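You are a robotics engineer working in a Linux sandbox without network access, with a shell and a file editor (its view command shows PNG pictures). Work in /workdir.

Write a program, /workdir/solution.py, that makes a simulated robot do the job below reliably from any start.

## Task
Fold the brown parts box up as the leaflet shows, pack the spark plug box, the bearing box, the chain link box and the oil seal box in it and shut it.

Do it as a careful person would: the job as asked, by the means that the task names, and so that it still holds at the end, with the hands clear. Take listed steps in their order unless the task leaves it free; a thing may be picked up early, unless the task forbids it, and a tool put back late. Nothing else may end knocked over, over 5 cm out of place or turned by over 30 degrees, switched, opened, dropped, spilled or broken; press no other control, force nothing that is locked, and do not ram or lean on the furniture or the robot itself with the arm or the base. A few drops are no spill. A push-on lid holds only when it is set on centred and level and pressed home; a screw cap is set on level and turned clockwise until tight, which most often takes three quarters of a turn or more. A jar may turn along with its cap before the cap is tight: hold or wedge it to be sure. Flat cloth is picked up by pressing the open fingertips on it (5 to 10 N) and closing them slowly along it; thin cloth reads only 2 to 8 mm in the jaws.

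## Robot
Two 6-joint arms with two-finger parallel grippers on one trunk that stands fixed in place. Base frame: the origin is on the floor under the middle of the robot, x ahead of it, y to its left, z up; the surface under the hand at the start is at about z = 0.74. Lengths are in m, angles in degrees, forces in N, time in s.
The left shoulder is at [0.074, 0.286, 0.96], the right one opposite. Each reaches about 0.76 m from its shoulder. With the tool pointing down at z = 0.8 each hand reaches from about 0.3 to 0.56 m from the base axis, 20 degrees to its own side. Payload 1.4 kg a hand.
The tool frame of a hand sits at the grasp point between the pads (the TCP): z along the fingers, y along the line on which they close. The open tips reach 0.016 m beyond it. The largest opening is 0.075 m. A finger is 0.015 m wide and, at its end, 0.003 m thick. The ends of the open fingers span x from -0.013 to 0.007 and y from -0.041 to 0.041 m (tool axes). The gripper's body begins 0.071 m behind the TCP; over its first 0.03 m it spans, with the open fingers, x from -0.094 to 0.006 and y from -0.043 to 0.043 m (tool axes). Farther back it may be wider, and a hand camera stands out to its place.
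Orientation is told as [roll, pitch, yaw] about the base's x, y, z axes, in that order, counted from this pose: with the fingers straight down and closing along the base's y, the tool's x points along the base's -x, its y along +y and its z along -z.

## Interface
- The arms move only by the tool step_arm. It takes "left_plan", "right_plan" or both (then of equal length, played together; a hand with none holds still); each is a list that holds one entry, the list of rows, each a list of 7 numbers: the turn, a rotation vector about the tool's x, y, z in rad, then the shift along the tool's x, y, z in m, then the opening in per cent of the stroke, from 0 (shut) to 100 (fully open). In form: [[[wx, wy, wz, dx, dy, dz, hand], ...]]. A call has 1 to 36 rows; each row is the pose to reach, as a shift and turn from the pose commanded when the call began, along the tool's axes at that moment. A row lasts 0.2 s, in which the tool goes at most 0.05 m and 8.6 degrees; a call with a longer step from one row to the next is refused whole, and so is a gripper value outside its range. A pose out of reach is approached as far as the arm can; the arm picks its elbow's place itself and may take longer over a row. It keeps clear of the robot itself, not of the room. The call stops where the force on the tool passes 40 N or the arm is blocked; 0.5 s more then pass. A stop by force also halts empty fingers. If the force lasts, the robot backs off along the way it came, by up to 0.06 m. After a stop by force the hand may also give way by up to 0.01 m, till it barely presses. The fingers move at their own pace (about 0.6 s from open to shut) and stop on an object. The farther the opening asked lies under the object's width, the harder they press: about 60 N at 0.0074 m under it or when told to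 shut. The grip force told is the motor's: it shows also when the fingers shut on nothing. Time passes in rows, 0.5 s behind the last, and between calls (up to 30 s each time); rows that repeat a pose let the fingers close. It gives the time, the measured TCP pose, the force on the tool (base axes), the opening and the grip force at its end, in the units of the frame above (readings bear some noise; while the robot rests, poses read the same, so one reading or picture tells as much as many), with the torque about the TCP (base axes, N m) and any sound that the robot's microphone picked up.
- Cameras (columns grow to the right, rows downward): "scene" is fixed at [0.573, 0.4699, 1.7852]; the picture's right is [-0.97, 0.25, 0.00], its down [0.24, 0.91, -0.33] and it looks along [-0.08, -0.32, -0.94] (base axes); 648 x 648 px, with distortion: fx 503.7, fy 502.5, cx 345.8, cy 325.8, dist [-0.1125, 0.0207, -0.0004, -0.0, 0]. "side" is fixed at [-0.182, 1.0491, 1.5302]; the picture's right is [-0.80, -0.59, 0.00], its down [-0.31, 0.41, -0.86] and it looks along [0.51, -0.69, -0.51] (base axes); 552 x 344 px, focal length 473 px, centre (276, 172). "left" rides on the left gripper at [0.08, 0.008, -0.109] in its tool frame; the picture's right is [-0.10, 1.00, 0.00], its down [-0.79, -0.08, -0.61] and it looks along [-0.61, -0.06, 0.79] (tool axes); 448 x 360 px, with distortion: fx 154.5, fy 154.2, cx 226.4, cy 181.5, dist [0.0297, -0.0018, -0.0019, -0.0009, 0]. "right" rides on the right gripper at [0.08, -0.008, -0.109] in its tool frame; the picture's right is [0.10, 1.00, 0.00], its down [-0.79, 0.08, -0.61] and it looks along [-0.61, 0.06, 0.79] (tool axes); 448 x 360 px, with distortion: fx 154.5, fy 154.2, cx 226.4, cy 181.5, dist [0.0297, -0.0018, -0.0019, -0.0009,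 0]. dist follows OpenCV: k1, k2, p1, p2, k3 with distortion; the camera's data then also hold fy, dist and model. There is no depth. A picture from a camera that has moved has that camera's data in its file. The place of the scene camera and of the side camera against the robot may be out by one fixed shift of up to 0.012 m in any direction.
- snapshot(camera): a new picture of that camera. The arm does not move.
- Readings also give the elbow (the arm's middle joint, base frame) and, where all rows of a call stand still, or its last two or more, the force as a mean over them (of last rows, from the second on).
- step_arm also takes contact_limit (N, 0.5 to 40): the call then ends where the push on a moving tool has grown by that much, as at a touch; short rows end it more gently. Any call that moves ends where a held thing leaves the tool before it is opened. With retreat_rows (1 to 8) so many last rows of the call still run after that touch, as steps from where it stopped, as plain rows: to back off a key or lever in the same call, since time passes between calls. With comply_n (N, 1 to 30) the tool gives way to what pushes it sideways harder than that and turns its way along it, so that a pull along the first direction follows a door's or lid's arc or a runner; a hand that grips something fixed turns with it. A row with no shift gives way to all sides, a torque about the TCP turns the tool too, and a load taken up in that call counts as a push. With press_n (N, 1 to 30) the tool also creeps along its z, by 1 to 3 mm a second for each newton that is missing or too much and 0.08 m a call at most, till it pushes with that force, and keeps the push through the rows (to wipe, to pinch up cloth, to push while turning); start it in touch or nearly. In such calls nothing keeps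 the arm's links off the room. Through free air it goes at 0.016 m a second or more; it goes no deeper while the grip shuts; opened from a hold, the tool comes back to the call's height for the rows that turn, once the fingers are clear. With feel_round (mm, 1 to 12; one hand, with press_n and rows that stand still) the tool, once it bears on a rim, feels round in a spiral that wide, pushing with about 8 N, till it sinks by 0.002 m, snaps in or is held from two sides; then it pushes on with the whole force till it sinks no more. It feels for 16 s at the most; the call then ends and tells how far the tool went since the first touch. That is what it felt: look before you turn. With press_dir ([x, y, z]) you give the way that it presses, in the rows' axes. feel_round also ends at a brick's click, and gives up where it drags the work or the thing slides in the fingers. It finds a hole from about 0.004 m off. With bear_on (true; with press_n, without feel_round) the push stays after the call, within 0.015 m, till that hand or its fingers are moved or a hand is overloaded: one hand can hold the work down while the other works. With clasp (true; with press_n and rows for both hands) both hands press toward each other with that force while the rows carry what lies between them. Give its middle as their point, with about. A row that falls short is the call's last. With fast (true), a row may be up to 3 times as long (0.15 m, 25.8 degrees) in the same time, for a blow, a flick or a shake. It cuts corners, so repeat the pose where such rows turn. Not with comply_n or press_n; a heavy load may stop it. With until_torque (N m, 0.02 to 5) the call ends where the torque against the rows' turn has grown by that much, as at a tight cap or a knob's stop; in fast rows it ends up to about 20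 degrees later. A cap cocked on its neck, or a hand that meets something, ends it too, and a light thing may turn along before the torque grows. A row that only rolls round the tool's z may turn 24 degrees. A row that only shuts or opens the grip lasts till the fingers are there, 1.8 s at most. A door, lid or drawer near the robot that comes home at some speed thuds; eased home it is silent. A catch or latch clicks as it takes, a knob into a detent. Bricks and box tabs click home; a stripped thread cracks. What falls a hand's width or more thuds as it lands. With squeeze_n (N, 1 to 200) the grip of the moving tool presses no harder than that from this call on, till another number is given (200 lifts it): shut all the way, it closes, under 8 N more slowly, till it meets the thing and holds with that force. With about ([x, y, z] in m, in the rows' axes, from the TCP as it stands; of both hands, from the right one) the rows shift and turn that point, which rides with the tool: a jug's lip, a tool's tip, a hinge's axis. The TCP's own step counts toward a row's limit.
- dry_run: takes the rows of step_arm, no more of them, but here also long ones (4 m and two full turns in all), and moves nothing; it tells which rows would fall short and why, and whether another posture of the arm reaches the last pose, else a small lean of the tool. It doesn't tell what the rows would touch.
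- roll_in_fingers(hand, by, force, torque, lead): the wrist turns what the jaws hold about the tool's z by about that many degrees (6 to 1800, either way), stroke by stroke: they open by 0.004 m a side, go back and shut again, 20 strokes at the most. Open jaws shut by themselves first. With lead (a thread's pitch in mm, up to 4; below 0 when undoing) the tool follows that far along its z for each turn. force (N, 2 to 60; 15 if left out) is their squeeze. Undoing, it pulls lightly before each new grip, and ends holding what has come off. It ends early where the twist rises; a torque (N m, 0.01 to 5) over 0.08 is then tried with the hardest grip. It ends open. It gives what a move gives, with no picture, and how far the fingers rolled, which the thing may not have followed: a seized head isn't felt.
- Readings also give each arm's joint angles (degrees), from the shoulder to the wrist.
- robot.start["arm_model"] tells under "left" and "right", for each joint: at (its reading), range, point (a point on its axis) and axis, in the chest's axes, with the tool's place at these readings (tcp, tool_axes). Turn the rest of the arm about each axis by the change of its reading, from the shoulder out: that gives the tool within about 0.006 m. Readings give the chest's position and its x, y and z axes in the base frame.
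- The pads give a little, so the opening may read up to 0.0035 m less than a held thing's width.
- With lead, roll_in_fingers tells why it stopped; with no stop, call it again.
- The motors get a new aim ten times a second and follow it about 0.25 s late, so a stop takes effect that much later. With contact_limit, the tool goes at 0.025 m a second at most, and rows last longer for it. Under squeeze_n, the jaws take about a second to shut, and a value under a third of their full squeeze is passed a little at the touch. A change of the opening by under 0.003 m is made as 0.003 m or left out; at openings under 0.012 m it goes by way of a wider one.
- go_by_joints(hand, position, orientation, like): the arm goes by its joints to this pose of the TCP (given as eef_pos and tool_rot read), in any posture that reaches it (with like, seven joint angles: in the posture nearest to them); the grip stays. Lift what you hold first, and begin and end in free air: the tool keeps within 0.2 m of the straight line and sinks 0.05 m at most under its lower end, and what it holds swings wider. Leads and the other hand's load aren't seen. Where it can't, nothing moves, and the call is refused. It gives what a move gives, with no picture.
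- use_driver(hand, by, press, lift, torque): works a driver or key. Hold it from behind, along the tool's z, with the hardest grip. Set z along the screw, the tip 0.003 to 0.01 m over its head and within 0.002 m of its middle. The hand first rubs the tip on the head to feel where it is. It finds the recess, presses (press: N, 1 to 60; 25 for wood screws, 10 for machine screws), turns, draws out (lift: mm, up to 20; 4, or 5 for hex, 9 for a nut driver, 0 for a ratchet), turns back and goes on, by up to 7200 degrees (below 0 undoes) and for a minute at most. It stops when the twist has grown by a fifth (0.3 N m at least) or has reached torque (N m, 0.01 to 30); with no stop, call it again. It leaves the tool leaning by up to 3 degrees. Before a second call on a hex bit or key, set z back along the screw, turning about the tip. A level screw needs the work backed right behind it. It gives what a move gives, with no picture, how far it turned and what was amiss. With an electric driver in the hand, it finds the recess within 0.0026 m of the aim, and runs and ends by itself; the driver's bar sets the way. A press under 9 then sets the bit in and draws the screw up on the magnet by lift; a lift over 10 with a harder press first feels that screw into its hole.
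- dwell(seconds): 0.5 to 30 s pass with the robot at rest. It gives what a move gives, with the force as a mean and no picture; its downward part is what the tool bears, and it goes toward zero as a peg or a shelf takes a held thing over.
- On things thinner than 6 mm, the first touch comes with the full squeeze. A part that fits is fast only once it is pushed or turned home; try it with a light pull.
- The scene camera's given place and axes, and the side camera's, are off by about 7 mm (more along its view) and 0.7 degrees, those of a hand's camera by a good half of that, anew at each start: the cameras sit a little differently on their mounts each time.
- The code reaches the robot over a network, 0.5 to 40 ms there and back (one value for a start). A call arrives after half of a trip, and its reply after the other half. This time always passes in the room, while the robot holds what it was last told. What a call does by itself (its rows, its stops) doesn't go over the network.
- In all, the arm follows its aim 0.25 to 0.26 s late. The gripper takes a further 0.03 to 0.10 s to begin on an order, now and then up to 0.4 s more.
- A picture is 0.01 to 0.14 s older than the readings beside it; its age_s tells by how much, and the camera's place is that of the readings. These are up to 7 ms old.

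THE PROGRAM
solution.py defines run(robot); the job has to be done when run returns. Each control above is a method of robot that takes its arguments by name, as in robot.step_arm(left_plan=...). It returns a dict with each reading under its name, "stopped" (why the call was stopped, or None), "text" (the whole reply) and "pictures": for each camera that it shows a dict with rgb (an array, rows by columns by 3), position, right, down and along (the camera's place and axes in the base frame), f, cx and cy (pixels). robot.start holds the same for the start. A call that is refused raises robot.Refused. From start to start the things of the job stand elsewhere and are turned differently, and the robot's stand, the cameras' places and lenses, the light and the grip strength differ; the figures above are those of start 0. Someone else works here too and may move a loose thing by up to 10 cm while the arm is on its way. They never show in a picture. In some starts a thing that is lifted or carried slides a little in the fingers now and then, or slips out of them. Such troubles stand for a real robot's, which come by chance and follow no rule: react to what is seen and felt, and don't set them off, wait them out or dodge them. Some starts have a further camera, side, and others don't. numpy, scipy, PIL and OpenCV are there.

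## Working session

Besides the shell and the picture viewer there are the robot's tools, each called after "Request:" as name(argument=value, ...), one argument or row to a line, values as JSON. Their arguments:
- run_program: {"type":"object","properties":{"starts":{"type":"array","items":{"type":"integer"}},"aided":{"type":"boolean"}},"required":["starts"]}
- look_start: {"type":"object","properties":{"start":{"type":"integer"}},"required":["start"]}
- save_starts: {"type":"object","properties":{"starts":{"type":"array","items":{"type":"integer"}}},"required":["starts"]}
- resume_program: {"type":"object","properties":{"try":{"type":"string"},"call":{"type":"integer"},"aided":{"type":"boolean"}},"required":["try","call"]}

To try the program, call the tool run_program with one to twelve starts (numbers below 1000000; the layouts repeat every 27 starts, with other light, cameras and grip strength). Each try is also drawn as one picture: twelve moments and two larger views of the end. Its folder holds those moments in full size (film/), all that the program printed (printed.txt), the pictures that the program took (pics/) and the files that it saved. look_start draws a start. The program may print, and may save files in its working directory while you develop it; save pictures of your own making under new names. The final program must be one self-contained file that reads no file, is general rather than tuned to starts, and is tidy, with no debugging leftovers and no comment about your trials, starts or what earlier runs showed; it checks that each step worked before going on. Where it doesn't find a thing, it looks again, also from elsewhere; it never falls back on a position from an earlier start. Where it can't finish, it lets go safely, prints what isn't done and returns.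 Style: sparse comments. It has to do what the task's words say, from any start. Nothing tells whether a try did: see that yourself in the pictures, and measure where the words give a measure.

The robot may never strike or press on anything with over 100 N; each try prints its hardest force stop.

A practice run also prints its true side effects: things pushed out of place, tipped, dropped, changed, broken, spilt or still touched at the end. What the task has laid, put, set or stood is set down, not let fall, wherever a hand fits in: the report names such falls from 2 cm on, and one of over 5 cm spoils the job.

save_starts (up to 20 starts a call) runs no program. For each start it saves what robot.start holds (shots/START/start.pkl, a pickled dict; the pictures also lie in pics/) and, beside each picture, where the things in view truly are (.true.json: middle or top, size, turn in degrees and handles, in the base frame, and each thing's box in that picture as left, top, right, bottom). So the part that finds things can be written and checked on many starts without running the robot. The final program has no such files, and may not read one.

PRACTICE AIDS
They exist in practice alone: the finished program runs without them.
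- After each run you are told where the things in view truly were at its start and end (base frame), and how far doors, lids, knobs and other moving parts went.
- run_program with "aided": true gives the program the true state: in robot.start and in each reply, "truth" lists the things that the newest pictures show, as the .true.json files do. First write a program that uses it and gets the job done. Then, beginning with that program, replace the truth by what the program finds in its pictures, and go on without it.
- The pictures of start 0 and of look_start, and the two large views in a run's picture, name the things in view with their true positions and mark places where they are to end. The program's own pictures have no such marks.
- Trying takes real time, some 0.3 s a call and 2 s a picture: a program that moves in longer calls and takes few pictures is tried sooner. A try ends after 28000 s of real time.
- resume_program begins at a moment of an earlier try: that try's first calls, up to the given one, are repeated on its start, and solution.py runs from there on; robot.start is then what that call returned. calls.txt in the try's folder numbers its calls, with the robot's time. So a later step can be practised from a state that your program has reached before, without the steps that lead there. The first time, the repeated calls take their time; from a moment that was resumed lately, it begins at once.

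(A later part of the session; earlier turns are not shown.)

```bash
cd /workdir; cat src/a_geom.py src/b_card.py src/c_arm.py
```

```text
"""Folds the parts box, packs the four small boxes into it and shuts it.

Lengths are in mm, angles in degrees, forces in N. The box frame has its origin on the table
under the middle of the bottom panel, x toward the right side, y toward the lid and z up.
"""
import itertools
import re
from collections import Counter
from contextlib import suppress

import cv2
import numpy as np
from scipy.optimize import least_squares, minimize
from scipy.spatial.transform import Rotation

LEFT, RIGHT = -1, 1
TABLE = 740.0
DOWN = np.diag([-1.0, 1.0, -1.0])
X, Y, Z = np.eye(3)


class Failed(Exception):
    pass


def vec(*a):
    return np.array(a, float)


def norm(v):
    return np.linalg.norm(v, axis=-1)


def unit(v):
    v = np.asarray(v, float)
    return v / (norm(v)[..., None] + 1e-12)


def cross(a, b):
    return a[..., [1, 2, 0]] * b[..., [2, 0, 1]] - a[..., [2, 0, 1]] * b[..., [1, 2, 0]]


def sin(deg):
    return np.sin(np.radians(deg))


def cos(deg):
    return np.cos(np.radians(deg))


def wrap(deg, period=360):
    return (deg + period / 2) % period - period / 2


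def rot(axis, deg=1.0):
    return cv2.Rodrigues(np.asarray(axis, float) * np.radians(deg))[0]


def rotvec(R):
    return np.degrees(Rotation.from_matrix(R).as_rotvec())


def pose(R=None, p=(0, 0, 0)):
    T = np.eye(4)
    if R is not None:
        T[:3, :3] = R
    T[:3, 3] = p
    return T


def flat_pose(x, y, yaw, z=TABLE):
    return pose(rot(Z, yaw), (x, y, z))


def yaw_of(T):
    return np.degrees(np.arctan2(T[1, 0], T[0, 0]))


def inv(T):
    return pose(T[:3, :3].T, -T[:3, :3].T @ T[:3, 3])


def apply(T, p):
    return np.asarray(p, float) @ T[:3, :3].T + T[:3, 3]


def turn_about(axis, point, deg):
    R = rot(axis, deg)
    return pose(R, point - R @ point)


def nudge(x):
    return pose(rot(x[:3]), x[3:6])


def blend(A, B, t):
    R = A[:3, :3] @ rot(rotvec(A[:3, :3].T @ B[:3, :3]), t)
    return pose(R, A[:3, 3] + t * (B[:3, 3] - A[:3, 3]))


def nearest_rotation(M):
    u, _, v = np.linalg.svd(np.array(M, float))
    return u @ v


def facing(fingers, camera):
    """Tool axes with the fingers along one direction and the camera's side toward the other."""
    z = unit(fingers)
    x = unit(camera - np.dot(camera, z) * z)
    return np.array([x, cross(z, x), z]).T
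from a_geom import *  # build: drop

THICK = 3.0
MID = THICK / 2


def mirrored(half):
    return half + [(-x, y) for x, y in half[::-1]]


def blank():
    """Per panel: parent, a point of its hinge, the way it lies from there, and its flat outline."""
    panels = {
        "bottom": (None, (0, 0), (0, 0), mirrored([(96.5, -71.6), (96.5, 71.6)])),
        "front": ("bottom", (0, -71.6), (0, -1), mirrored([(96, -122.7), (96, -71.6)])),
        "top": ("front", (0, -122.7), (0, -1), mirrored([(92, -129.4), (92, -122.7)])),
        "inner": ("top", (0, -129.4), (0, -1), mirrored([(90, -180), (92, -129.4)])),
        "back": ("bottom", (0, 71.6), (0, 1), mirrored([(96, 71.6), (96, 122.7)])),
        "lid": ("back", (0, 122.7), (0, 1), mirrored([(92.5, 122.7), (92.5, 255.1)])),
        "flap": ("lid", (0, 255.1), (0, 1), mirrored([(87, 255.1), (77, 301)])),
    }
    sided = {
        "side": ("bottom", (96.5, 0), (1, 0), [(96.5, -68.2), (148, -68.2), (148, 68.2), (96.5, 68.2)]),
        "front ear": ("side", (122, -68.2), (0, -1), [(100, -129), (135, -129), (145, -112), (145, -68.2), (100, -68.2)]),
        "back ear": ("side", (122, 68.2), (0, 1), [(100, 68.2), (146, 68.2), (146, 110), (136, 127.5), (100, 127.5)]),
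        "wing": ("lid", (92.5, 190), (1, 0), [(92.5, 127), (106, 134), (121, 152), (135, 177), (135, 234), (92.5, 250)]),
    }
    for s in (LEFT, RIGHT):
        for name, (parent, at, way, outline) in sided.items():
            panels[name, s] = ((parent, s) if parent in sided else parent, (s * at[0], at[1]),
                               (s * way[0], way[1]), [(s * x, y) for x, y in outline[::s]])
    return panels


PANELS = blank()
HINGES = [name for name in PANELS if name != "bottom"]


def hinge(name):
    _, at, way, _ = PANELS[name]
    return cross(vec(*way, 0), Z), vec(*at, MID)


def fold(angles):
    """Where each panel lies in the box frame, as a motion from its place in the flat blank."""
    T, angles = {"bottom": np.eye(4)}, {"top": angles.get("inner", 0), **angles}
    for name in HINGES:
        T[name] = T[PANELS[name][0]] @ turn_about(*hinge(name), angles.get(name, 0.0))
    return T


def on_card(angles, name, x, y, off=0.0):
    """A point of a panel, given in the flat blank, so far off its outer face."""
    return apply(fold(angles)[name], (x, y, -off))


def beyond(outline, points):
    """How far points lie outside a convex outline that runs anticlockwise."""
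    corners = np.array(outline, float)
    along = unit(np.roll(corners, -1, 0) - corners)
    normals = np.c_[along[:, 1], -along[:, 0]]
    return (points[..., :2] @ normals.T - (normals * corners).sum(1)).max(-1)


def slab_gap(spheres, T, outline, low, high):
    p = apply(inv(T), spheres[:, :3])
    off = np.maximum(low - p[:, 2], p[:, 2] - high)
    return (np.hypot(beyond(outline, p).clip(0), off.clip(0)) - spheres[:, 3]).min()
from b_card import *  # build: drop

JOINTS = [0, 1, 3, 4, 5, 6]
STIFFNESS = vec(350, 350, 300, 50, 20, 15) * 1000 * np.pi / 180
FRICTION = vec(0.08, 0.27, 0.12, 0.6, 0.6, 0.6)
STROKE = 75.0
TIP = vec(2, 0, 16)


def beads(*capsules):
    return np.array([[*p, r] for a, b, r in capsules for p in np.linspace(a, b, 2 + int(norm(vec(*a) - b) / r))])


FINGER = beads(((3, 0, 10), (-4, 0, -10), 7), ((-8, 0, -16), (-14, 0, -28), 14), ((-20, 0, -38), (-32, 0, -52), 22),
               ((-5, 0, -40), (-8, 0, -60), 18))
HAND = beads(((-55, 0, -58), (-60, 0, -60), 22), ((-43, 0, -105), (-43, 0, -165), 32),
             *[((-80, y, -86), (-8, y, -86), 17) for y in (-29, 0, 29)],
             ((-15, 0, -150), (85, 0, -132), 7), ((92, 0, -124), (93, 0, -126), 21))


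def camera_pose(data):
    return pose(nearest_rotation([data["right"], data["down"], data["along"]]).T, 1000 * vec(*data["position"]))


class Arm:
    def __init__(self, start, side):
        self.side = side
        self.name = "left" if side == LEFT else "right"
        model = start["arm_model"][self.name]
        chest = 1000 * vec(*start["chest position"])
        self.at = np.array(model["at"])[JOINTS]
        self.low, self.high = np.array(model["range"])[JOINTS].T + [[4], [-4]]
        self.low[2], self.high[2] = 24, 160
        self.points = 1000 * np.array(model["point"])[JOINTS] + chest
        self.axes = unit(np.array(model["axis"])[JOINTS])
        self.tool = pose(nearest_rotation(model["tool_axes"]).T, 1000 * vec(*model["tcp"]) + chest)
        self.offset, self.shift = np.zeros(6), np.zeros(3)
        self.q = np.array(start[self.name + "_joint angles"])[JOINTS]
        self.read(start)
        self.settle()
        self.opening, self.load = self.width, 0
        self.told_mount = self.mount = inv(self.reading) @ camera_pose(start["pictures"][self.name])

    def read(self, reply):
        n = self.name
        R = Rotation.from_euler("xyz", reply[n + "_tool_rot"], degrees=True).as_matrix() @ DOWN
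        self.reading = pose(R, 1000 * vec(*reply[n + "_eef_pos"]))
        self.q = np.array(reply[n + "_joint angles"])[JOINTS]
        self.width = 1000 * reply[n + "_width"]
        self.force = vec(*reply[n + "_force"])
        self.torque = 1000 * vec(*reply[n + "_wrist_torque"])

    def settle(self, q=None):
        self.aim = self.goal = self.q if q is None else q
        self.drag, self.push = np.zeros(6), np.zeros(3)

    def chain(self, q):
        T, points, axes = np.eye(4), [], []
        for p, a, d in zip(self.points, self.axes, q - self.at):
            points.append(apply(T, p))
            axes.append(T[:3, :3] @ a)
            T = T @ turn_about(a, p, d)
        return T @ self.tool, np.array(points), np.array(axes)

    def fk(self, q):
        return self.chain(q)[0]

    def jacobian(self, q, tip=TIP):
        """The true tool pose at these motor angles, and how the tip shifts and turns with each."""
        T, points, axes = self.chain(q + self.offset)
        return pose(None, self.shift) @ T, np.radians(cross(axes, apply(T, tip) - points)).T, axes.T

    @property
    def now(self):
        return self.jacobian(self.q)[0]

    def tip(self, tip=TIP):
        return apply(self.now, tip)

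    def bulk(self, q, opening=0.0):
        """Spheres (x, y, z, radius) that cover the arm."""
        T, points, axes = self.chain(q + self.offset)
        _, shoulder, elbow, wrist, knuckle, _ = points
        crook = elbow + 55 * cross(unit(wrist - elbow), axes[2])
        links = beads((shoulder, elbow, 45), (crook, wrist, 40), (wrist - 15 * axes[3], wrist + 15 * axes[3], 36),
                      (wrist, knuckle, 32), (knuckle, knuckle - 34 * axes[4], 34))
        hand = np.vstack([FINGER + (0, opening / 2, 0, 0), FINGER - (0, opening / 2, 0, 0), HAND, (*TIP, self.load)])
        return np.vstack([np.c_[apply(T, hand[:, :3]), hand[:, 3]], links]) + [*self.shift, 0]

    def solve(self, point, R, tip=TIP, q=None):
        """Motor angles that bring the tip to the point; the tool leans off R where the joints need it."""
        q = np.clip(self.goal if q is None else q, self.low, self.high)
        for _ in range(60):
            T, Jp, Jr = self.jacobian(q, tip)
            miss = point - apply(T, tip)
            J = np.vstack([Jp, 0.15 * Jr])
            e = np.r_[miss, 0.15 * rotvec(R @ T[:3, :3].T)]
            free = np.ones(6, bool)
            for _ in range(3):
                A = J * free
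                step = np.linalg.solve(A.T @ A + 0.004 * np.eye(6), A.T @ e)
                stuck = free & (((q >= self.high) & (step > 0)) | ((q <= self.low) & (step < 0)))
                if not stuck.any():
                    break
                free &= ~stuck
            size = np.abs(step).max()
            q = np.clip(q + step * min(1, 15 / (size + 1e-9)), self.low, self.high)
            if size < 0.02:
                break
        T = self.jacobian(q)[0]
        return q, norm(point - apply(T, tip)), norm(rotvec(R @ T[:3, :3].T))

    def spring(self, q, force, tip):
        """How far the joints' aim has to lie beyond q for the tip to push with that force."""
        return np.degrees(self.jacobian(q, tip)[1].T @ force) / STIFFNESS

    def lacking(self, way, direction):
        """The further push along a direction that would bring the tip to its place."""
        give = direction @ self.jacobian(self.q, way.tip)[1] @ self.spring(self.q, direction, way.tip)
        return direction @ (way.point - self.tip(way.tip)) / give


def gap(a, b):
    return (norm(a[:, None, :3] - b[:, :3]) - a[:, 3:] - b[:, 3]).min()


class Way:
    """A place for a fingertip in the base frame, with the push it is to give there."""

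    def __init__(self, point, R, tip=TIP, opening=None, push=(0, 0, 0), speed=150):
        self.point, self.R, self.tip, self.opening = vec(*point), R, vec(*tip), opening
        self.push, self.speed = vec(*push), speed

    def moved(self, by):
        return Way(self.point + by, self.R, self.tip, self.opening)

    def backed(self, by):
        return self.moved(-by * self.R[:, 2])


class Rig:
    def __init__(self, robot):
        self.robot = robot
        self.arms = {s: Arm(robot.start, s) for s in (LEFT, RIGHT)}
        self.text, self.clicks = "", 0

    def call(self, control, **arguments):
        try:
            reply = getattr(self.robot, control)(**arguments)
        except self.robot.Refused as refusal:
            for arm in self.arms.values():
                arm.settle()
            raise Failed(f"{control} was refused: {refusal}")
        if "left_eef_pos" in reply:
            self.text = reply["text"]
            self.clicks += sum(line.count("click") for line in self.text.splitlines() if line.startswith("heard"))
            for arm in self.arms.values():
                arm.read(reply)
        return reply

    def wait(self, seconds):
        self.call("dwell", seconds=seconds)

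    def jump(self, side, q):
        arm = self.arms[side]
        T = arm.fk(q)
        self.call("go_by_joints", hand=arm.name, position=(T[:3, 3] / 1000).tolist(),
                  orientation=Rotation.from_matrix(T[:3, :3] @ DOWN).as_euler("xyz", degrees=True).tolist(),
                  like=np.insert(q, 2, 0).tolist())
        arm.settle(q)

    def plan(self, side, ways):
        """For each way, rows of (goal, drag, push, aim, opening) that lead the arm there."""
        arm = self.arms[side]
        q, drag, push, aim, opening = arm.goal, arm.drag, arm.push, arm.aim, arm.opening
        legs = []
        for way in ways:
            rows = []
            legs.append(rows)
            end, miss, _ = arm.solve(way.point, way.R, way.tip, q)
            if miss > 6:
                raise Failed(f"the {arm.name} hand can't reach {np.round(way.point)}")
            A, B = (arm.jacobian(k)[0] @ pose(None, way.tip) for k in (q, end))
            if (way.opening or 0) > opening:
                opening = min(max(opening, arm.width), way.opening)
            push0, opening0 = push, opening
            opening1 = opening if way.opening is None else way.opening
            steps = max(norm(B[:3, 3] - A[:3, 3]) / (0.2 * way.speed), norm(rotvec(A[:3, :3].T @ B[:3, :3])) / 6,
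                        norm(way.push - push) / 6, abs(opening1 - opening) / 25, 1)
            for t in np.linspace(0, 1, int(np.ceil(steps)) + 1)[1:]:
                T = blend(A, B, t)
                last, q = q, end if t == 1 else arm.solve(T[:3, 3], T[:3, :3], way.tip, q)[0]
                drag = np.clip(drag + 3 * (q - last), -FRICTION, FRICTION)
                push, opening = push0 + t * (way.push - push0), opening0 + t * (opening1 - opening0)
                before, aim = aim, np.clip(q + drag + arm.spring(q, push, way.tip), arm.low - 3, arm.high + 3)
                D = inv(arm.fk(before)) @ arm.fk(aim)
                parts = int(max(norm(D[:3, 3]) / 45, norm(rotvec(D[:3, :3])) / 8)) + 1
                rows += [(q, drag, push, before + (aim - before) * (k + 1) / parts, opening) for k in range(parts)]
        return legs

    def play(self, plans, **options):
        plans = {s: rows for s, rows in plans.items() if rows}
        length = max(map(len, plans.values()), default=0)
        queue = [{s: rows[min(i, len(rows) - 1)] for s, rows in plans.items()} for i in range(length)]
        standing = {s: (arm.goal, arm.drag, arm.push, arm.aim, arm.opening) for s, arm in self.arms.items()}
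        for _ in range(length + 3):
            if not queue:
                break
            batch, queue = queue[:36], queue[36:]
            arguments = dict(options)
            for s in batch[0]:
                arm = self.arms[s]
                back, steps = inv(arm.fk(arm.aim)), []
                for row in batch:
                    arm.goal, arm.drag, arm.push, arm.aim, arm.opening = row[s]
                    D = back @ arm.fk(arm.aim)
                    steps.append([*np.radians(rotvec(D[:3, :3])).tolist(), *(D[:3, 3] / 1000).tolist(),
                                  float(np.clip(100 * arm.opening / STROKE, 0, 100))])
                arguments[arm.name + "_plan"] = [steps]
            stopped = self.call("step_arm", **arguments)["stopped"]
            if stopped or "out of reach" in self.text:
                for s in self.arms if stopped else plans:
                    self.arms[s].settle()
                if "left the tool" not in (stopped or ""):
                    raise Failed(f"the arm stopped: {stopped or 'out of reach'}")
                if self.arms[RIGHT].load:
                    self.arms[RIGHT].load = 0
                    raise Failed("the small box has slipped out")
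                # Card that slides out of the jaws stops both arms, and they take up their ways again.
                rest = [{**standing, **row} for row in batch[int(re.search(r"row (\d+)", stopped)[1]) - 1:] + queue]
                queue = [{s: (*row[:3], (row[3] + self.arms[s].q) / 2, row[4]) for s, row in rest[0].items()}] + rest

    def move(self, ways, **options):
        plans = {s: self.plan(s, w) for s, w in ways.items()}
        if len({len(legs) for legs in plans.values()}) == 1:
            for legs in zip(*plans.values()):
                n = max(map(len, legs))
                for rows in legs:
                    rows[:] = [rows[i * len(rows) // n] for i in range(n)]
        self.play({s: sum(legs, []) for s, legs in plans.items()}, **options)

    def room(self, spheres):
        """How much room the spheres have toward the table and the robot's stand."""
        x, _, z, r = spheres.T
        return min((z - r).min() - TABLE, np.maximum(x - r - 165, z - r - 880).min())

    def route(self, side, way):
        """The shortest clear path through the joints, by way of raised and drawn-back places."""
        arm, other = self.arms[side], self.arms[-side]
        others, opening = other.bulk(other.q, other.width), max(arm.opening, way.opening or 0)
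        end, miss, _ = arm.solve(way.point, way.R, way.tip)
        if miss > 6:
            raise Failed(f"the {arm.name} hand can't reach {np.round(way.point)}")

        def room(q):
            spheres = arm.bulk(q, opening)
            return min(self.room(spheres), gap(spheres, others) - 15)

        def stops(q):
            T = arm.jacobian(q)[0]
            shifts = [-60 * T[:3, 2], 60 * Z, 130 * Z, 60 * Z - 90 * T[:3, 2], (0, -side * 90, 100), (-40, -side * 150, 140)]
            return [q] + [arm.solve(apply(T, TIP) + d, T[:3, :3], TIP, q)[0] for d in shifts]

        def length(path):
            return np.abs(np.diff(path, axis=0) * (3, 3, 2, 1, 1, 0.7)).max(1).sum()

        def shortfall(path, limit):
            worst, done, total = 0, 0, length(path)
            for a, b in zip(path, path[1:]):
                step = length([a, b])
                for t in np.linspace(0, 1, int(step / 6) + 2)[1:]:
                    wanted = min(25, first + (done + t * step) / 3, last + (total - done - t * step) / 3)
                    worst = max(worst, wanted - room(a + t * (b - a)))
                    if worst >= limit:
                        return worst
                done += step
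            return worst

        first, last = room(arm.goal) - 3, room(end) - 3
        best, least = None, np.inf
        for path in sorted(([arm.goal, a, b, end] for a in stops(arm.goal) for b in stops(end)), key=length):
            short = shortfall(path, least)
            if short < least:
                best, least = path, short
            if least == 0:
                break
        self.least = least  # build: drop
        if least > 25:
            raise Failed(f"no clear way for the {arm.name} hand")
        return best

    def travel(self, side, way, **options):
        arm, rows = self.arms[side], []
        path, aim = self.route(side, way), arm.aim
        opening = arm.opening if way.opening is None else way.opening
        for a, b in zip(path, path[1:]):
            drag = np.clip(3 * (b - a), -FRICTION, FRICTION)
            while np.abs(b - a).max() > 1e-6:
                step = b + drag - aim
                pace = norm(arm.jacobian(aim)[1] @ step) / 36, norm(arm.jacobian(aim)[2] @ step) / 7, np.abs(step).max() / 9
                aim = aim + step / max(1, *pace)
                rows.append((aim - drag, drag, np.zeros(3), aim, opening))
                if max(pace) <= 1:
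                    break
        self.play({side: rows or [(arm.goal, arm.drag, arm.push, aim, opening)]}, **options)
```

```bash
cd /workdir; cat src/d_eye.py src/e_table.py
```

```text
from c_arm import *  # build: drop

WARMTH, SHADE = 0, 1


def finger_points(opening, sides=(-1, 1)):
    z = np.arange(16, -72, -2.0)
    thick, rear = np.interp(-z, [-16, 0, 20, 38, 55, 71], [1.4, 3.9, 8.7, 16, 26, 26]), np.maximum(z - 19, -70)
    return np.vstack([np.c_[x + 0 * z, s * (opening / 2 + y) + 0 * z, z]
                      for s in sides for x in (8, rear, (8 + rear) / 2) for y in (0, thick)])


def corners(low, high):
    return np.array(list(itertools.product(*zip(low, high))), float)


def along_outline(outline, step):
    """Points along an anticlockwise outline, and the outward direction at each."""
    points, outward = [], []
    for a, b in zip(np.array(outline, float), np.roll(outline, -1, 0)):
        n, (dx, dy) = int(norm(b - a) / step), unit(b - a)
        points += [(*(a + (k + 0.5) / n * (b - a)), 0) for k in range(n)]
        outward += [(dy, -dx, 0)] * n
    return np.array(points), np.array(outward)


class Picture:
    """A picture with the believed pose of its camera, which may be out by slack (degrees, mm) about pivot."""

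    def __init__(self, data, T, slack, pivot=None):
        self.data, self.slack, self.pivot = data, slack, T[:3, 3] if pivot is None else pivot
        self.T, self.believed, self.change, self.cast = T, T, np.zeros(6), 0
        self.focal, self.centre = vec(data["f"], data.get("fy", data["f"])), vec(data["cx"], data["cy"])
        self.dist = data.get("dist", np.zeros(5))
        self.rgb = cv2.GaussianBlur(data["rgb"].astype("f4"), (0, 0), 0.7)
        total = self.rgb.sum(-1) + 30
        self.warmth = (self.rgb[..., 0] - self.rgb[..., 2]) / total / 0.03
        self.tones = np.dstack([self.warmth, total / cv2.GaussianBlur(total, (0, 0), 6) / 0.12])
        self.robot = np.full(total.shape, 1e6, "f4")
        self.robot[:3] = self.robot[-3:] = self.robot[:, :3] = self.robot[:, -3:] = 0

    def project(self, points, T=None):
        c = apply(inv(self.T if T is None else T), points)
        x, y = np.moveaxis(c[..., :2] / np.maximum(c[..., 2:], 1), -1, 0)
        k1, k2, p1, p2, k3 = self.dist
        r = np.minimum(x * x + y * y, 4)
        s = 1 + r * (k1 + r * (k2 + r * k3))
        return self.centre + self.focal * np.stack([x * s + 2 * p1 * x * y + p2 * (r + 2 * x * x),
                                                    y * s + p1 * (r + 2 * y * y) + 2 * p2 * x * y], -1)

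    def rays(self, pixels):
        lens = np.array([[self.focal[0], 0, self.centre[0]], [0, self.focal[1], self.centre[1]], [0, 0, 1]])
        flat = cv2.undistortPoints(np.asarray(pixels, float).reshape(-1, 1, 2), lens, vec(*self.dist))[:, 0]
        return unit(np.c_[flat, np.ones(len(flat))]) @ self.T[:3, :3].T

    def on_plane(self, pixels, z):
        rays = self.rays(pixels)
        return self.T[:3, 3] + rays * (z - self.T[2, 3]) / np.minimum(rays[:, 2:], -1e-3)

    def correct(self, change):
        self.change = change
        self.T = pose(None, self.pivot) @ nudge(change) @ pose(None, -self.pivot) @ self.believed

    def shift_by(self, D):
        D = D @ self.T @ inv(self.believed)
        self.correct(np.r_[rotvec(D[:3, :3]), apply(D, self.pivot) - self.pivot])

    def at(self, image, pixels):
        u, v = np.moveaxis(np.clip(pixels + 0.5, 0, np.array(image.shape[1::-1]) - 1).astype(int), -1, 0)
        return image[v, u]

    def hide_spheres(self, spheres):
        height, width = self.robot.shape
        grid = np.dstack(np.meshgrid(np.arange(1.5, width, 4), np.arange(1.5, height, 4)))
        centres, radii = spheres[:, :3] - self.T[:3, 3], spheres[:, 3] + 8
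        far = self.rays(grid) @ centres.T
        far = np.where((far > 0) & (norm(centres) ** 2 - far ** 2 < radii ** 2), far - radii - 20, 1e6).min(1)
        self.robot = np.minimum(self.robot, cv2.resize(far.astype("f4").reshape(grid.shape[:2]), (width, height), interpolation=cv2.INTER_NEAREST))

    def hide_hull(self, points):
        hull = cv2.convexHull(self.project(points).clip(-2000, 2000).astype("i4"))
        cv2.fillConvexPoly(self.robot, hull, 0)
        cv2.polylines(self.robot, [hull], True, 0, 7)

    def normals(self, points, outward, along):
        pixels = self.project(points)
        normal = unit(self.project(points + along) - pixels)[:, ::-1] * (1, -1)
        return pixels, normal * np.sign(((self.project(points + outward) - pixels) * normal).sum(1))[:, None]

    def steps(self, pixels, normal, reach):
        """How each tone falls across an edge, for every half pixel that the edge may lie off its place."""
        offsets = np.arange(-reach - 1, reach + 1.1, 0.5)
        grid = (pixels[:, None] + offsets[:, None] * normal[:, None]).astype("f4")
        side = 1.5 * (normal[:, None, ::-1] * (1, -1)).astype("f4")
        tones = sum(cv2.remap(self.tones, grid + k * side, None, cv2.INTER_LINEAR, borderMode=cv2.BORDER_REPLICATE)
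                    for k in (-1, 0, 1)) / 3
        return offsets[2:-2], (tones[:, :-4] - tones[:, 4:]) * (self.at(self.robot, grid[:, 2:-2]) > 0)[..., None]

    def search(self, tone, points, outward, along, middle, span, turn):
        """Where on the table an outline with a higher tone inside fits best, and how well, from 0 to 1."""
        x, y, yaw = middle
        for step, twist in ((12, 6), (4, 2), (1.5, 0.7)):
            blur = max(1, 0.55 * step * self.focal[0] / norm(self.T[:3, 3] - (x, y, TABLE)))
            fall = -2 * np.dstack(np.gradient(cv2.GaussianBlur(tone, (0, 0), 1))[::-1])
            fall *= ((self.robot > 1e5) / (norm(fall) + 1))[..., None]
            fall = cv2.GaussianBlur(fall, (0, 0), blur)
            ticks = [np.arange(-(s // step), s // step + 1) * step for s in np.broadcast_to(span, 2)]
            grid = np.array([(x + dx, y + dy, TABLE) for dx in ticks[0] for dy in ticks[1]])
            found = []
            for a in yaw + np.arange(-(turn // twist), turn // twist + 1) * twist:
                p, *directions = np.array([points, outward, along]) @ rot(Z, a).T
                normal = self.normals(p + (x, y, TABLE), *directions)[1]
                score = (self.at(fall, self.project(grid[:, None] + p)) * normal).sum(-1).mean(-1)
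                found.append((score.max(), *grid[score.argmax(), :2], a))
            (fit, x, y, yaw), span, turn = max(found), 1.2 * step, 1.2 * twist
        return flat_pose(x, y, yaw), fit


RIMS = [along_outline(PANELS[name][3], 7) for name in PANELS]
RIM_PANEL = np.concatenate([[i] * len(points) for i, (points, _) in enumerate(RIMS)])
RIM, RIM_OUT = np.vstack([points for points, _ in RIMS]) + MID * Z, np.vstack([out for _, out in RIMS])
BORDERS = np.array([np.resize(np.c_[out[:, :2], -(points * out).sum(1)][np.unique(out, True, axis=0)[1]], (6, 3))
                    for points, out in (along_outline(PANELS[name][3], 3) for name in PANELS)])


def frames_of(B, angles):
    return B @ np.array(list(fold(angles).values()))


def carry(frames, panel, points):
    return np.einsum("nij,nj->ni", frames[panel, :3, :3], points) + frames[panel, :3, 3]


def first_hit(frames, eye, targets):
    """The panel that each ray from the eye meets first, and how far off."""
    origin = np.einsum("kj,kji->ki", eye - frames[:, :3, 3], frames[:, :3, :3])
    rays = unit(targets - eye) @ frames[:, :3, :3]
    far = (MID - origin[:, 2:]) / (rays[..., 2] + 1e-9)
    hits = origin[:, None, :2] + far[..., None] * rays[..., :2]
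    inside = (hits @ BORDERS[..., :2].transpose(0, 2, 1) + BORDERS[:, None, :, 2] < 0).all(-1)
    far = np.where(inside & (far > 0), far, np.inf)
    return far.argmin(0), far.min(0)


def best_peak(offsets, steps):
    """For each row of steps, where its best peak lies and how clear it is, from 0 to 1."""
    steps = steps.clip(0)
    peak = np.pad((steps[:, 1:-1] >= steps[:, :-2]) & (steps[:, 1:-1] > steps[:, 2:]), ((0, 0), (1, 1)))
    clear = peak * steps / (1 + steps) * np.exp(-0.3 * (offsets / offsets[-1]) ** 2)
    i, k = np.arange(len(steps)), clear.argmax(1).clip(1, len(offsets) - 2)
    bend = np.maximum(2 * steps[i, k] - steps[i, k - 1] - steps[i, k + 1], 1e-6)
    return offsets[k] + (0.25 * (steps[i, k + 1] - steps[i, k - 1]) / bend).clip(-0.5, 0.5), clear[i, k]


class Edges:
    """The edges of the card that a picture should show, each with the step in tone expected across it."""

    def __init__(self, picture, frames, masked=True):
        self.picture, eye = picture, picture.T[:3, 3]
        points = carry(frames, RIM_PANEL, RIM)
        keep = picture.at(picture.robot, picture.project(points)) > (norm(points - eye) if masked else -1e3)
        panel, points = RIM_PANEL[keep], points[keep]
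        R, view, depth = frames[panel, :3, :3], unit(points - eye), norm(points - eye)
        out = np.einsum("nij,nj->ni", R, RIM_OUT[keep])
        along = cross(out, R[..., 2])
        aside = cross(along, view)
        slant = norm(aside)
        aside = unit(aside) * np.sign((aside * out).sum(1))[:, None]
        behind, far = first_hit(frames, eye, points + 5 * aside)
        faces = frames[:, :3, 2] * np.sign(((eye - frames[:, :3, 3]) * frames[:, :3, 2]).sum(1))[:, None]
        own, other, self.free = faces[panel], faces[behind], np.isinf(far)
        crease = ~self.free & (np.abs(far - depth) < 9)
        beside = eye + unit(points + 5 * aside - eye) * far.clip(0, 1e4)[:, None]
        level = ((own * other).sum(1) > 0.93) & (np.abs(((beside - points) * own).sum(1)) < 5)
        points += MID * (self.free[:, None] * own * np.sign((own * aside).sum(1))[:, None] + crease[:, None] * (own + other))
        keep = (first_hit(frames, eye, points)[1] > depth - 5) & (far > depth - 9) & ~level & (slant > 0.3)
        brighter = own[:, 2] - other[:, 2]
        self.sign = (np.sign(brighter) * (np.abs(brighter) > 0.4))[keep]
        self.panel, self.free, self.out, self.along = panel[keep], self.free[keep], aside[keep], along[keep]
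        self.points = points[keep]
        self.local = np.einsum("nj,nji->ni", self.points - frames[self.panel, :3, 3], R[keep])

    def find(self, reach):
        """Looks for each edge across its place; gives how clearly it shows, from 0 to 1."""
        if not len(self.points):
            self.target = self.normal = np.zeros((0, 2))
            self.clear = np.zeros(0)
            return self.clear
        pixels, self.normal = self.picture.normals(self.points, self.out, self.along)
        offsets, steps = self.picture.steps(pixels, self.normal, reach)
        sign = self.sign[:, None]
        shade = np.where(sign, sign * steps[..., SHADE], 0.7 * np.abs(steps[..., SHADE]))
        off, self.clear = best_peak(offsets, np.where(self.free[:, None], steps[..., WARMTH], shade))
        self.target = pixels + off[:, None] * self.normal
        return self.clear

    def misses(self, frames):
        pixels = self.picture.project(carry(frames, self.panel, self.local))
        return ((pixels - self.target) * self.normal).sum(1)


def agreement(pictures, B, angles, reach=2):
    frames = frames_of(B, angles)
    return np.concatenate([Edges(picture, frames).find(reach) for picture in pictures])


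def align(pictures, B, angles, slack=(0.001, 0.001), loose=None, reaches=(6, 3, 2)):
    """Fits the box's place, the loose hinges and the cameras' poses to the edges in the pictures."""
    loose = loose or {}
    scales = np.r_[slack[1], slack[1], slack[0], list(loose.values()), np.repeat([p.slack for p in pictures], 3)]

    def state(u):
        x = u * scales
        for picture, change in zip(pictures, x[3 + len(loose):].reshape(-1, 6)):
            picture.correct(change)
        return (flat_pose(B[0, 3] + x[0], B[1, 3] + x[1], yaw_of(B) + x[2]),
                {**angles, **{name: angles[name] + d for name, d in zip(loose, x[3:])}})

    def misses(u):
        frames = frames_of(*state(u))
        return np.concatenate([e.misses(frames) for e in edges])

    u = np.concatenate([np.zeros(3 + len(loose)), *[picture.change for picture in pictures]]) / scales
    for reach in reaches:
        frames = frames_of(*state(u))
        edges = [Edges(picture, frames) for picture in pictures]
        trust = (np.concatenate([e.find(reach) for e in edges]) - 0.25).clip(0)
        miss = misses(u)
        J = np.array([misses(u + 0.01 * d) - miss for d in np.eye(len(u))]).T / 0.01
        step = np.zeros(len(u))
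        for width in np.geomspace(reach, max(0.7, reach / 4), 6):
            weight = 0.5 * trust / (1 + ((miss + J @ step) / width) ** 2) ** 2
            step = -np.linalg.solve(J.T * weight @ J + np.eye(len(u)), J.T * weight @ miss + u)
        u += step
    return state(u)


def finger_edges(opening):
    """Points on the fingers' outline as the hand's camera sees it, with the outward and the running direction."""
    outer = [(8.4, 1.35, 14), (8.5, 2.65, 8), (8.6, 3.9, 0), (8.7, 4.95, -6), (8.8, 5.85, -12), (8.9, 8.65, -20),
             (9, 12.35, -29), (9.1, 15.95, -38)]
    inner = [(-6.1, 0, 13), (-11.4, 0, 7), (-16.6, 0, 1), (-20.6, 0, -5), (-24.4, 0, -11), (-28.3, 0, -17), (-32.2, 0, -23)]
    rows = [((6, y, 17), Z, Y) for y in (0.9, 1.3)]
    for line, outward in ((outer, Y), (inner * int(opening > 40), -Y)):
        for a, b in zip(np.array(line), line[1:]):
            rows += [(a + t * (b - a), outward, unit(b - a)) for t in (0, 0.33, 0.66)]
    rows = np.array(rows) + [Y * opening / 2, 0 * Y, 0 * Y]
    return np.vstack([rows, rows * (1, -1, 1)]).transpose(1, 0, 2)


def fit_mount(told, shots):
    """The camera's pose in the tool frame, from the fingers in its pictures; shots holds (data, opening)."""
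    pictures = [(Picture(data, told, None), *finger_edges(opening)) for data, opening in shots]
    x = np.zeros(6)
    for reach in (10, 6, 3, 2):
        found = []
        for picture, points, outward, along in pictures:
            picture.T = told @ nudge(x)
            pixels, normal = picture.normals(points, outward, along)
            offsets, steps = picture.steps(pixels, normal, reach)
            off, clear = best_peak(offsets, -steps[..., SHADE])
            found.append((picture, points, pixels + off[:, None] * normal, normal * (clear > 0.55)[:, None]))

        def misses(x):
            return np.concatenate([((picture.project(points, told @ nudge(x)) - target) * normal).sum(1)
                                   for picture, points, target, normal in found] + [x * (3, 3, 3, 0.08, 0.08, 0.08)])

        x = least_squares(misses, x, loss="soft_l1", f_scale=0.4).x
    return told @ nudge(x)
from d_eye import *  # build: drop

BOARD, BOARD_THICK = (180, 240), 9
LEAFLET, LEAFLET_LEAN = (305, 428), 30
ITEMS = {"bearing box": (46, 46, 18), "spark plug box": (23, 88, 22),
         "chain link box": (36, 60, 18), "oil seal box": (50, 54, 17)}
HUES = {"bearing box": (-0.33, 0.4), "spark plug box": (0.18, -0.9), "chain link box": (0.88, -0.13),
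        "oil seal box": (-0.42, -0.36), "rag": (0.72, -0.5), "card": (0.19, -0.31), "dim card": (0.33, -0.52),
        "dark card": (0.48, -0.8), "grey": (0, -0.03)}
PALEST = {"bearing box": 0.5, "oil seal box": 0.6, "chain link box": 0.65}


def rectangle(a, b):
    return [(-a / 2, -b / 2), (a / 2, -b / 2), (a / 2, b / 2), (-a / 2, b / 2)]


def find_card(picture, B, angles, span, turn):
    """Searches round B for the card's outline against the table."""
    edges = Edges(picture, frames_of(B, angles), masked=False)
    pick = np.flatnonzero(edges.free)
    pick = pick[::max(1, len(pick) // 70)]
    local = apply(inv(B), edges.points[pick]), edges.out[pick] @ B[:3, :3], edges.along[pick] @ B[:3, :3]
    return picture.search(picture.warmth, *local, (B[0, 3], B[1, 3], yaw_of(B)), span, turn)


def find_board(picture):
    points, outward = along_outline(rectangle(*BOARD), 15)
    return picture.search(picture.warmth, points + 7 * Z, outward, cross(outward, Z), (450, -230, 0), (200, 240), 90)


def find_leaflet(picture):
    """Leaves the top edge out, which a cupboard may hide."""
    points, outward = along_outline(rectangle(*LEAFLET), 20)
    points, outward = points[points[:, 0] < 100], outward[points[:, 0] < 100]
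    paper, R = cv2.morphologyEx(np.log(picture.rgb[..., 1] + 10) / 0.2, cv2.MORPH_CLOSE, np.ones((5, 5))), rot(Y, LEAFLET_LEAN - 90)
    return picture.search(paper, (points + (LEAFLET[0] / 2, 0, 0)) @ R.T, outward @ R.T, cross(outward, Z) @ R.T,
                          (650, 560, 0), (190, 230), 42)


def find_table_edge(picture):
    """The farthest line across the whole view at which the table may end toward the robot."""
    xs = np.arange(160, 350, 3.0)
    grid = np.dstack([*np.meshgrid(xs, np.arange(-350, 650, 10.0)), np.full((100, len(xs)), TABLE)])
    pixels = picture.project(grid)
    tones = picture.at(picture.tones, pixels)
    steps = cv2.dilate(norm(tones[:, 3:] - tones[:, :-3]), np.ones((1, 3)))
    strength = np.ma.median(np.ma.masked_where(picture.at(picture.robot, pixels)[:, 3:] < 1e5, steps), 0).filled(0)
    return xs[3:][strength >= min(1.2, 0.7 * strength.max())].max() - 8


def hues(picture):
    logs = np.log(picture.rgb + 10)
    return logs[..., [0, 2]] - logs[..., 1:2]


def colour_cast(picture, B):
    """How far the flat blank's hue in a picture lies off that of card."""
    pixels = picture.project(apply(B, [(x, y, THICK) for x in range(-80, 81, 10) for y in range(-160, 240, 10)]))
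    return np.median(picture.at(hues(picture), pixels[picture.at(picture.robot, pixels) > 1e5]), 0) - HUES["card"]


def likeness(picture, name):
    """For each pixel, from -1 to 1, how much more it has a thing's colour than any other."""
    hue = hues(picture) - picture.cast
    colours = {key: vec(*colour) for key, colour in HUES.items()}
    own = colours.pop(name)
    nearest = own * (hue @ own / (own @ own)).clip(PALEST.get(name, 1), 1.5)[..., None]
    other = np.min([norm(hue - colour) for colour in colours.values()], 0)
    return ((other - norm(hue - nearest)) / 0.12).clip(-0.7, 1) * (picture.robot > 1e5)


def patches(like):
    """The outlines of the patches of a colour, the largest first."""
    mask = cv2.morphologyEx((cv2.GaussianBlur(like, (0, 0), 1.2) > 0.25).astype("u1"), cv2.MORPH_CLOSE, np.ones((3, 3)))
    contours = cv2.findContours(mask, cv2.RETR_EXTERNAL, cv2.CHAIN_APPROX_NONE)[0]
    return [c[:, 0] for c in sorted(contours, key=cv2.contourArea, reverse=True)[:8]]


def find_rag(picture):
    """A sphere round the rag, if there is one."""
    redness = (hues(picture) - picture.cast)[..., 0] * (picture.robot > 1e5)
    for patch in patches(redness - 0.27)[:1]:
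        (x, y), radius = cv2.minEnclosingCircle(picture.on_plane(patch, TABLE + 20)[:, :2].astype("f4"))
        if 60 < radius < 220:
            return vec(x, y, TABLE, 0.9 * radius)
    return vec(0, 0, 0, 0)


def find_item(picture, name, floor, near=None):
    """The pose and the extents (short, long, high) of a small box that lies on whatever has the height floor(x, y)."""
    like, (a, b, c), found = likeness(picture, name), ITEMS[name], []
    for patch in patches(like):
        middle = (patch.min(0) + patch.max(0)) // 2
        x, y, z = picture.on_plane(middle, TABLE + 20)[0]
        scale = picture.focal[0] / norm(picture.T[:3, 3] - (x, y, z))
        area = cv2.contourArea(cv2.convexHull(patch)) / scale ** 2
        if not (0.25 * a * c < area < 8 * a * b and 150 < x < 850 and abs(y) < 650) or (near is not None and norm(near[:2] - (x, y)) > 130):
            continue
        low = (middle - 1.3 * b * scale).astype(int).clip(0)
        window = like[low[1]:middle[1] + int(1.3 * b * scale), low[0]:middle[0] + int(1.3 * b * scale)]
        for size, likely in (((a, b, c), 1), ((c, b, a), 0.7), ((c, a, b), 0.6))[:3 if scale > 0.55 else 1]:
            shape = corners((-size[0] / 2, -size[1] / 2, 0), (size[0] / 2, size[1] / 2, size[2]))

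            def cover(u):
                hull = cv2.convexHull((16 * (picture.project(apply(flat_pose(*u, floor(x, y)), shape)) - low)).astype("i4"))
                return cv2.fillConvexPoly(np.zeros(window.shape, "u1"), hull, 255, cv2.LINE_AA, 4)

            def misfit(u):
                return -(cover(u) * window).sum() / 255

            start = min((vec(x, y, yaw) for yaw in range(0, 180, 15)), key=misfit)
            for step in (8, 3):
                simplex = start + np.vstack([np.zeros(3), np.diag([step, step, 2 * step])])
                start = minimize(misfit, start, method="Nelder-Mead", options={"initial_simplex": simplex, "xatol": 0.4, "fatol": 9}).x
            inside = cover(start)
            ring = cv2.dilate(inside, np.ones((3, 3)), iterations=max(2, int(8 * scale))) - inside
            contrast = np.average(window.clip(0), weights=inside + 1e-9) - np.average(window.clip(0), weights=ring + 1e-9)
            if contrast > 0.35:
                found.append((likely * misfit(start) / scale ** 2, flat_pose(*start, floor(x, y)), vec(*size)))
    return min(found, key=lambda f: f[0])[1:] if found else None
```

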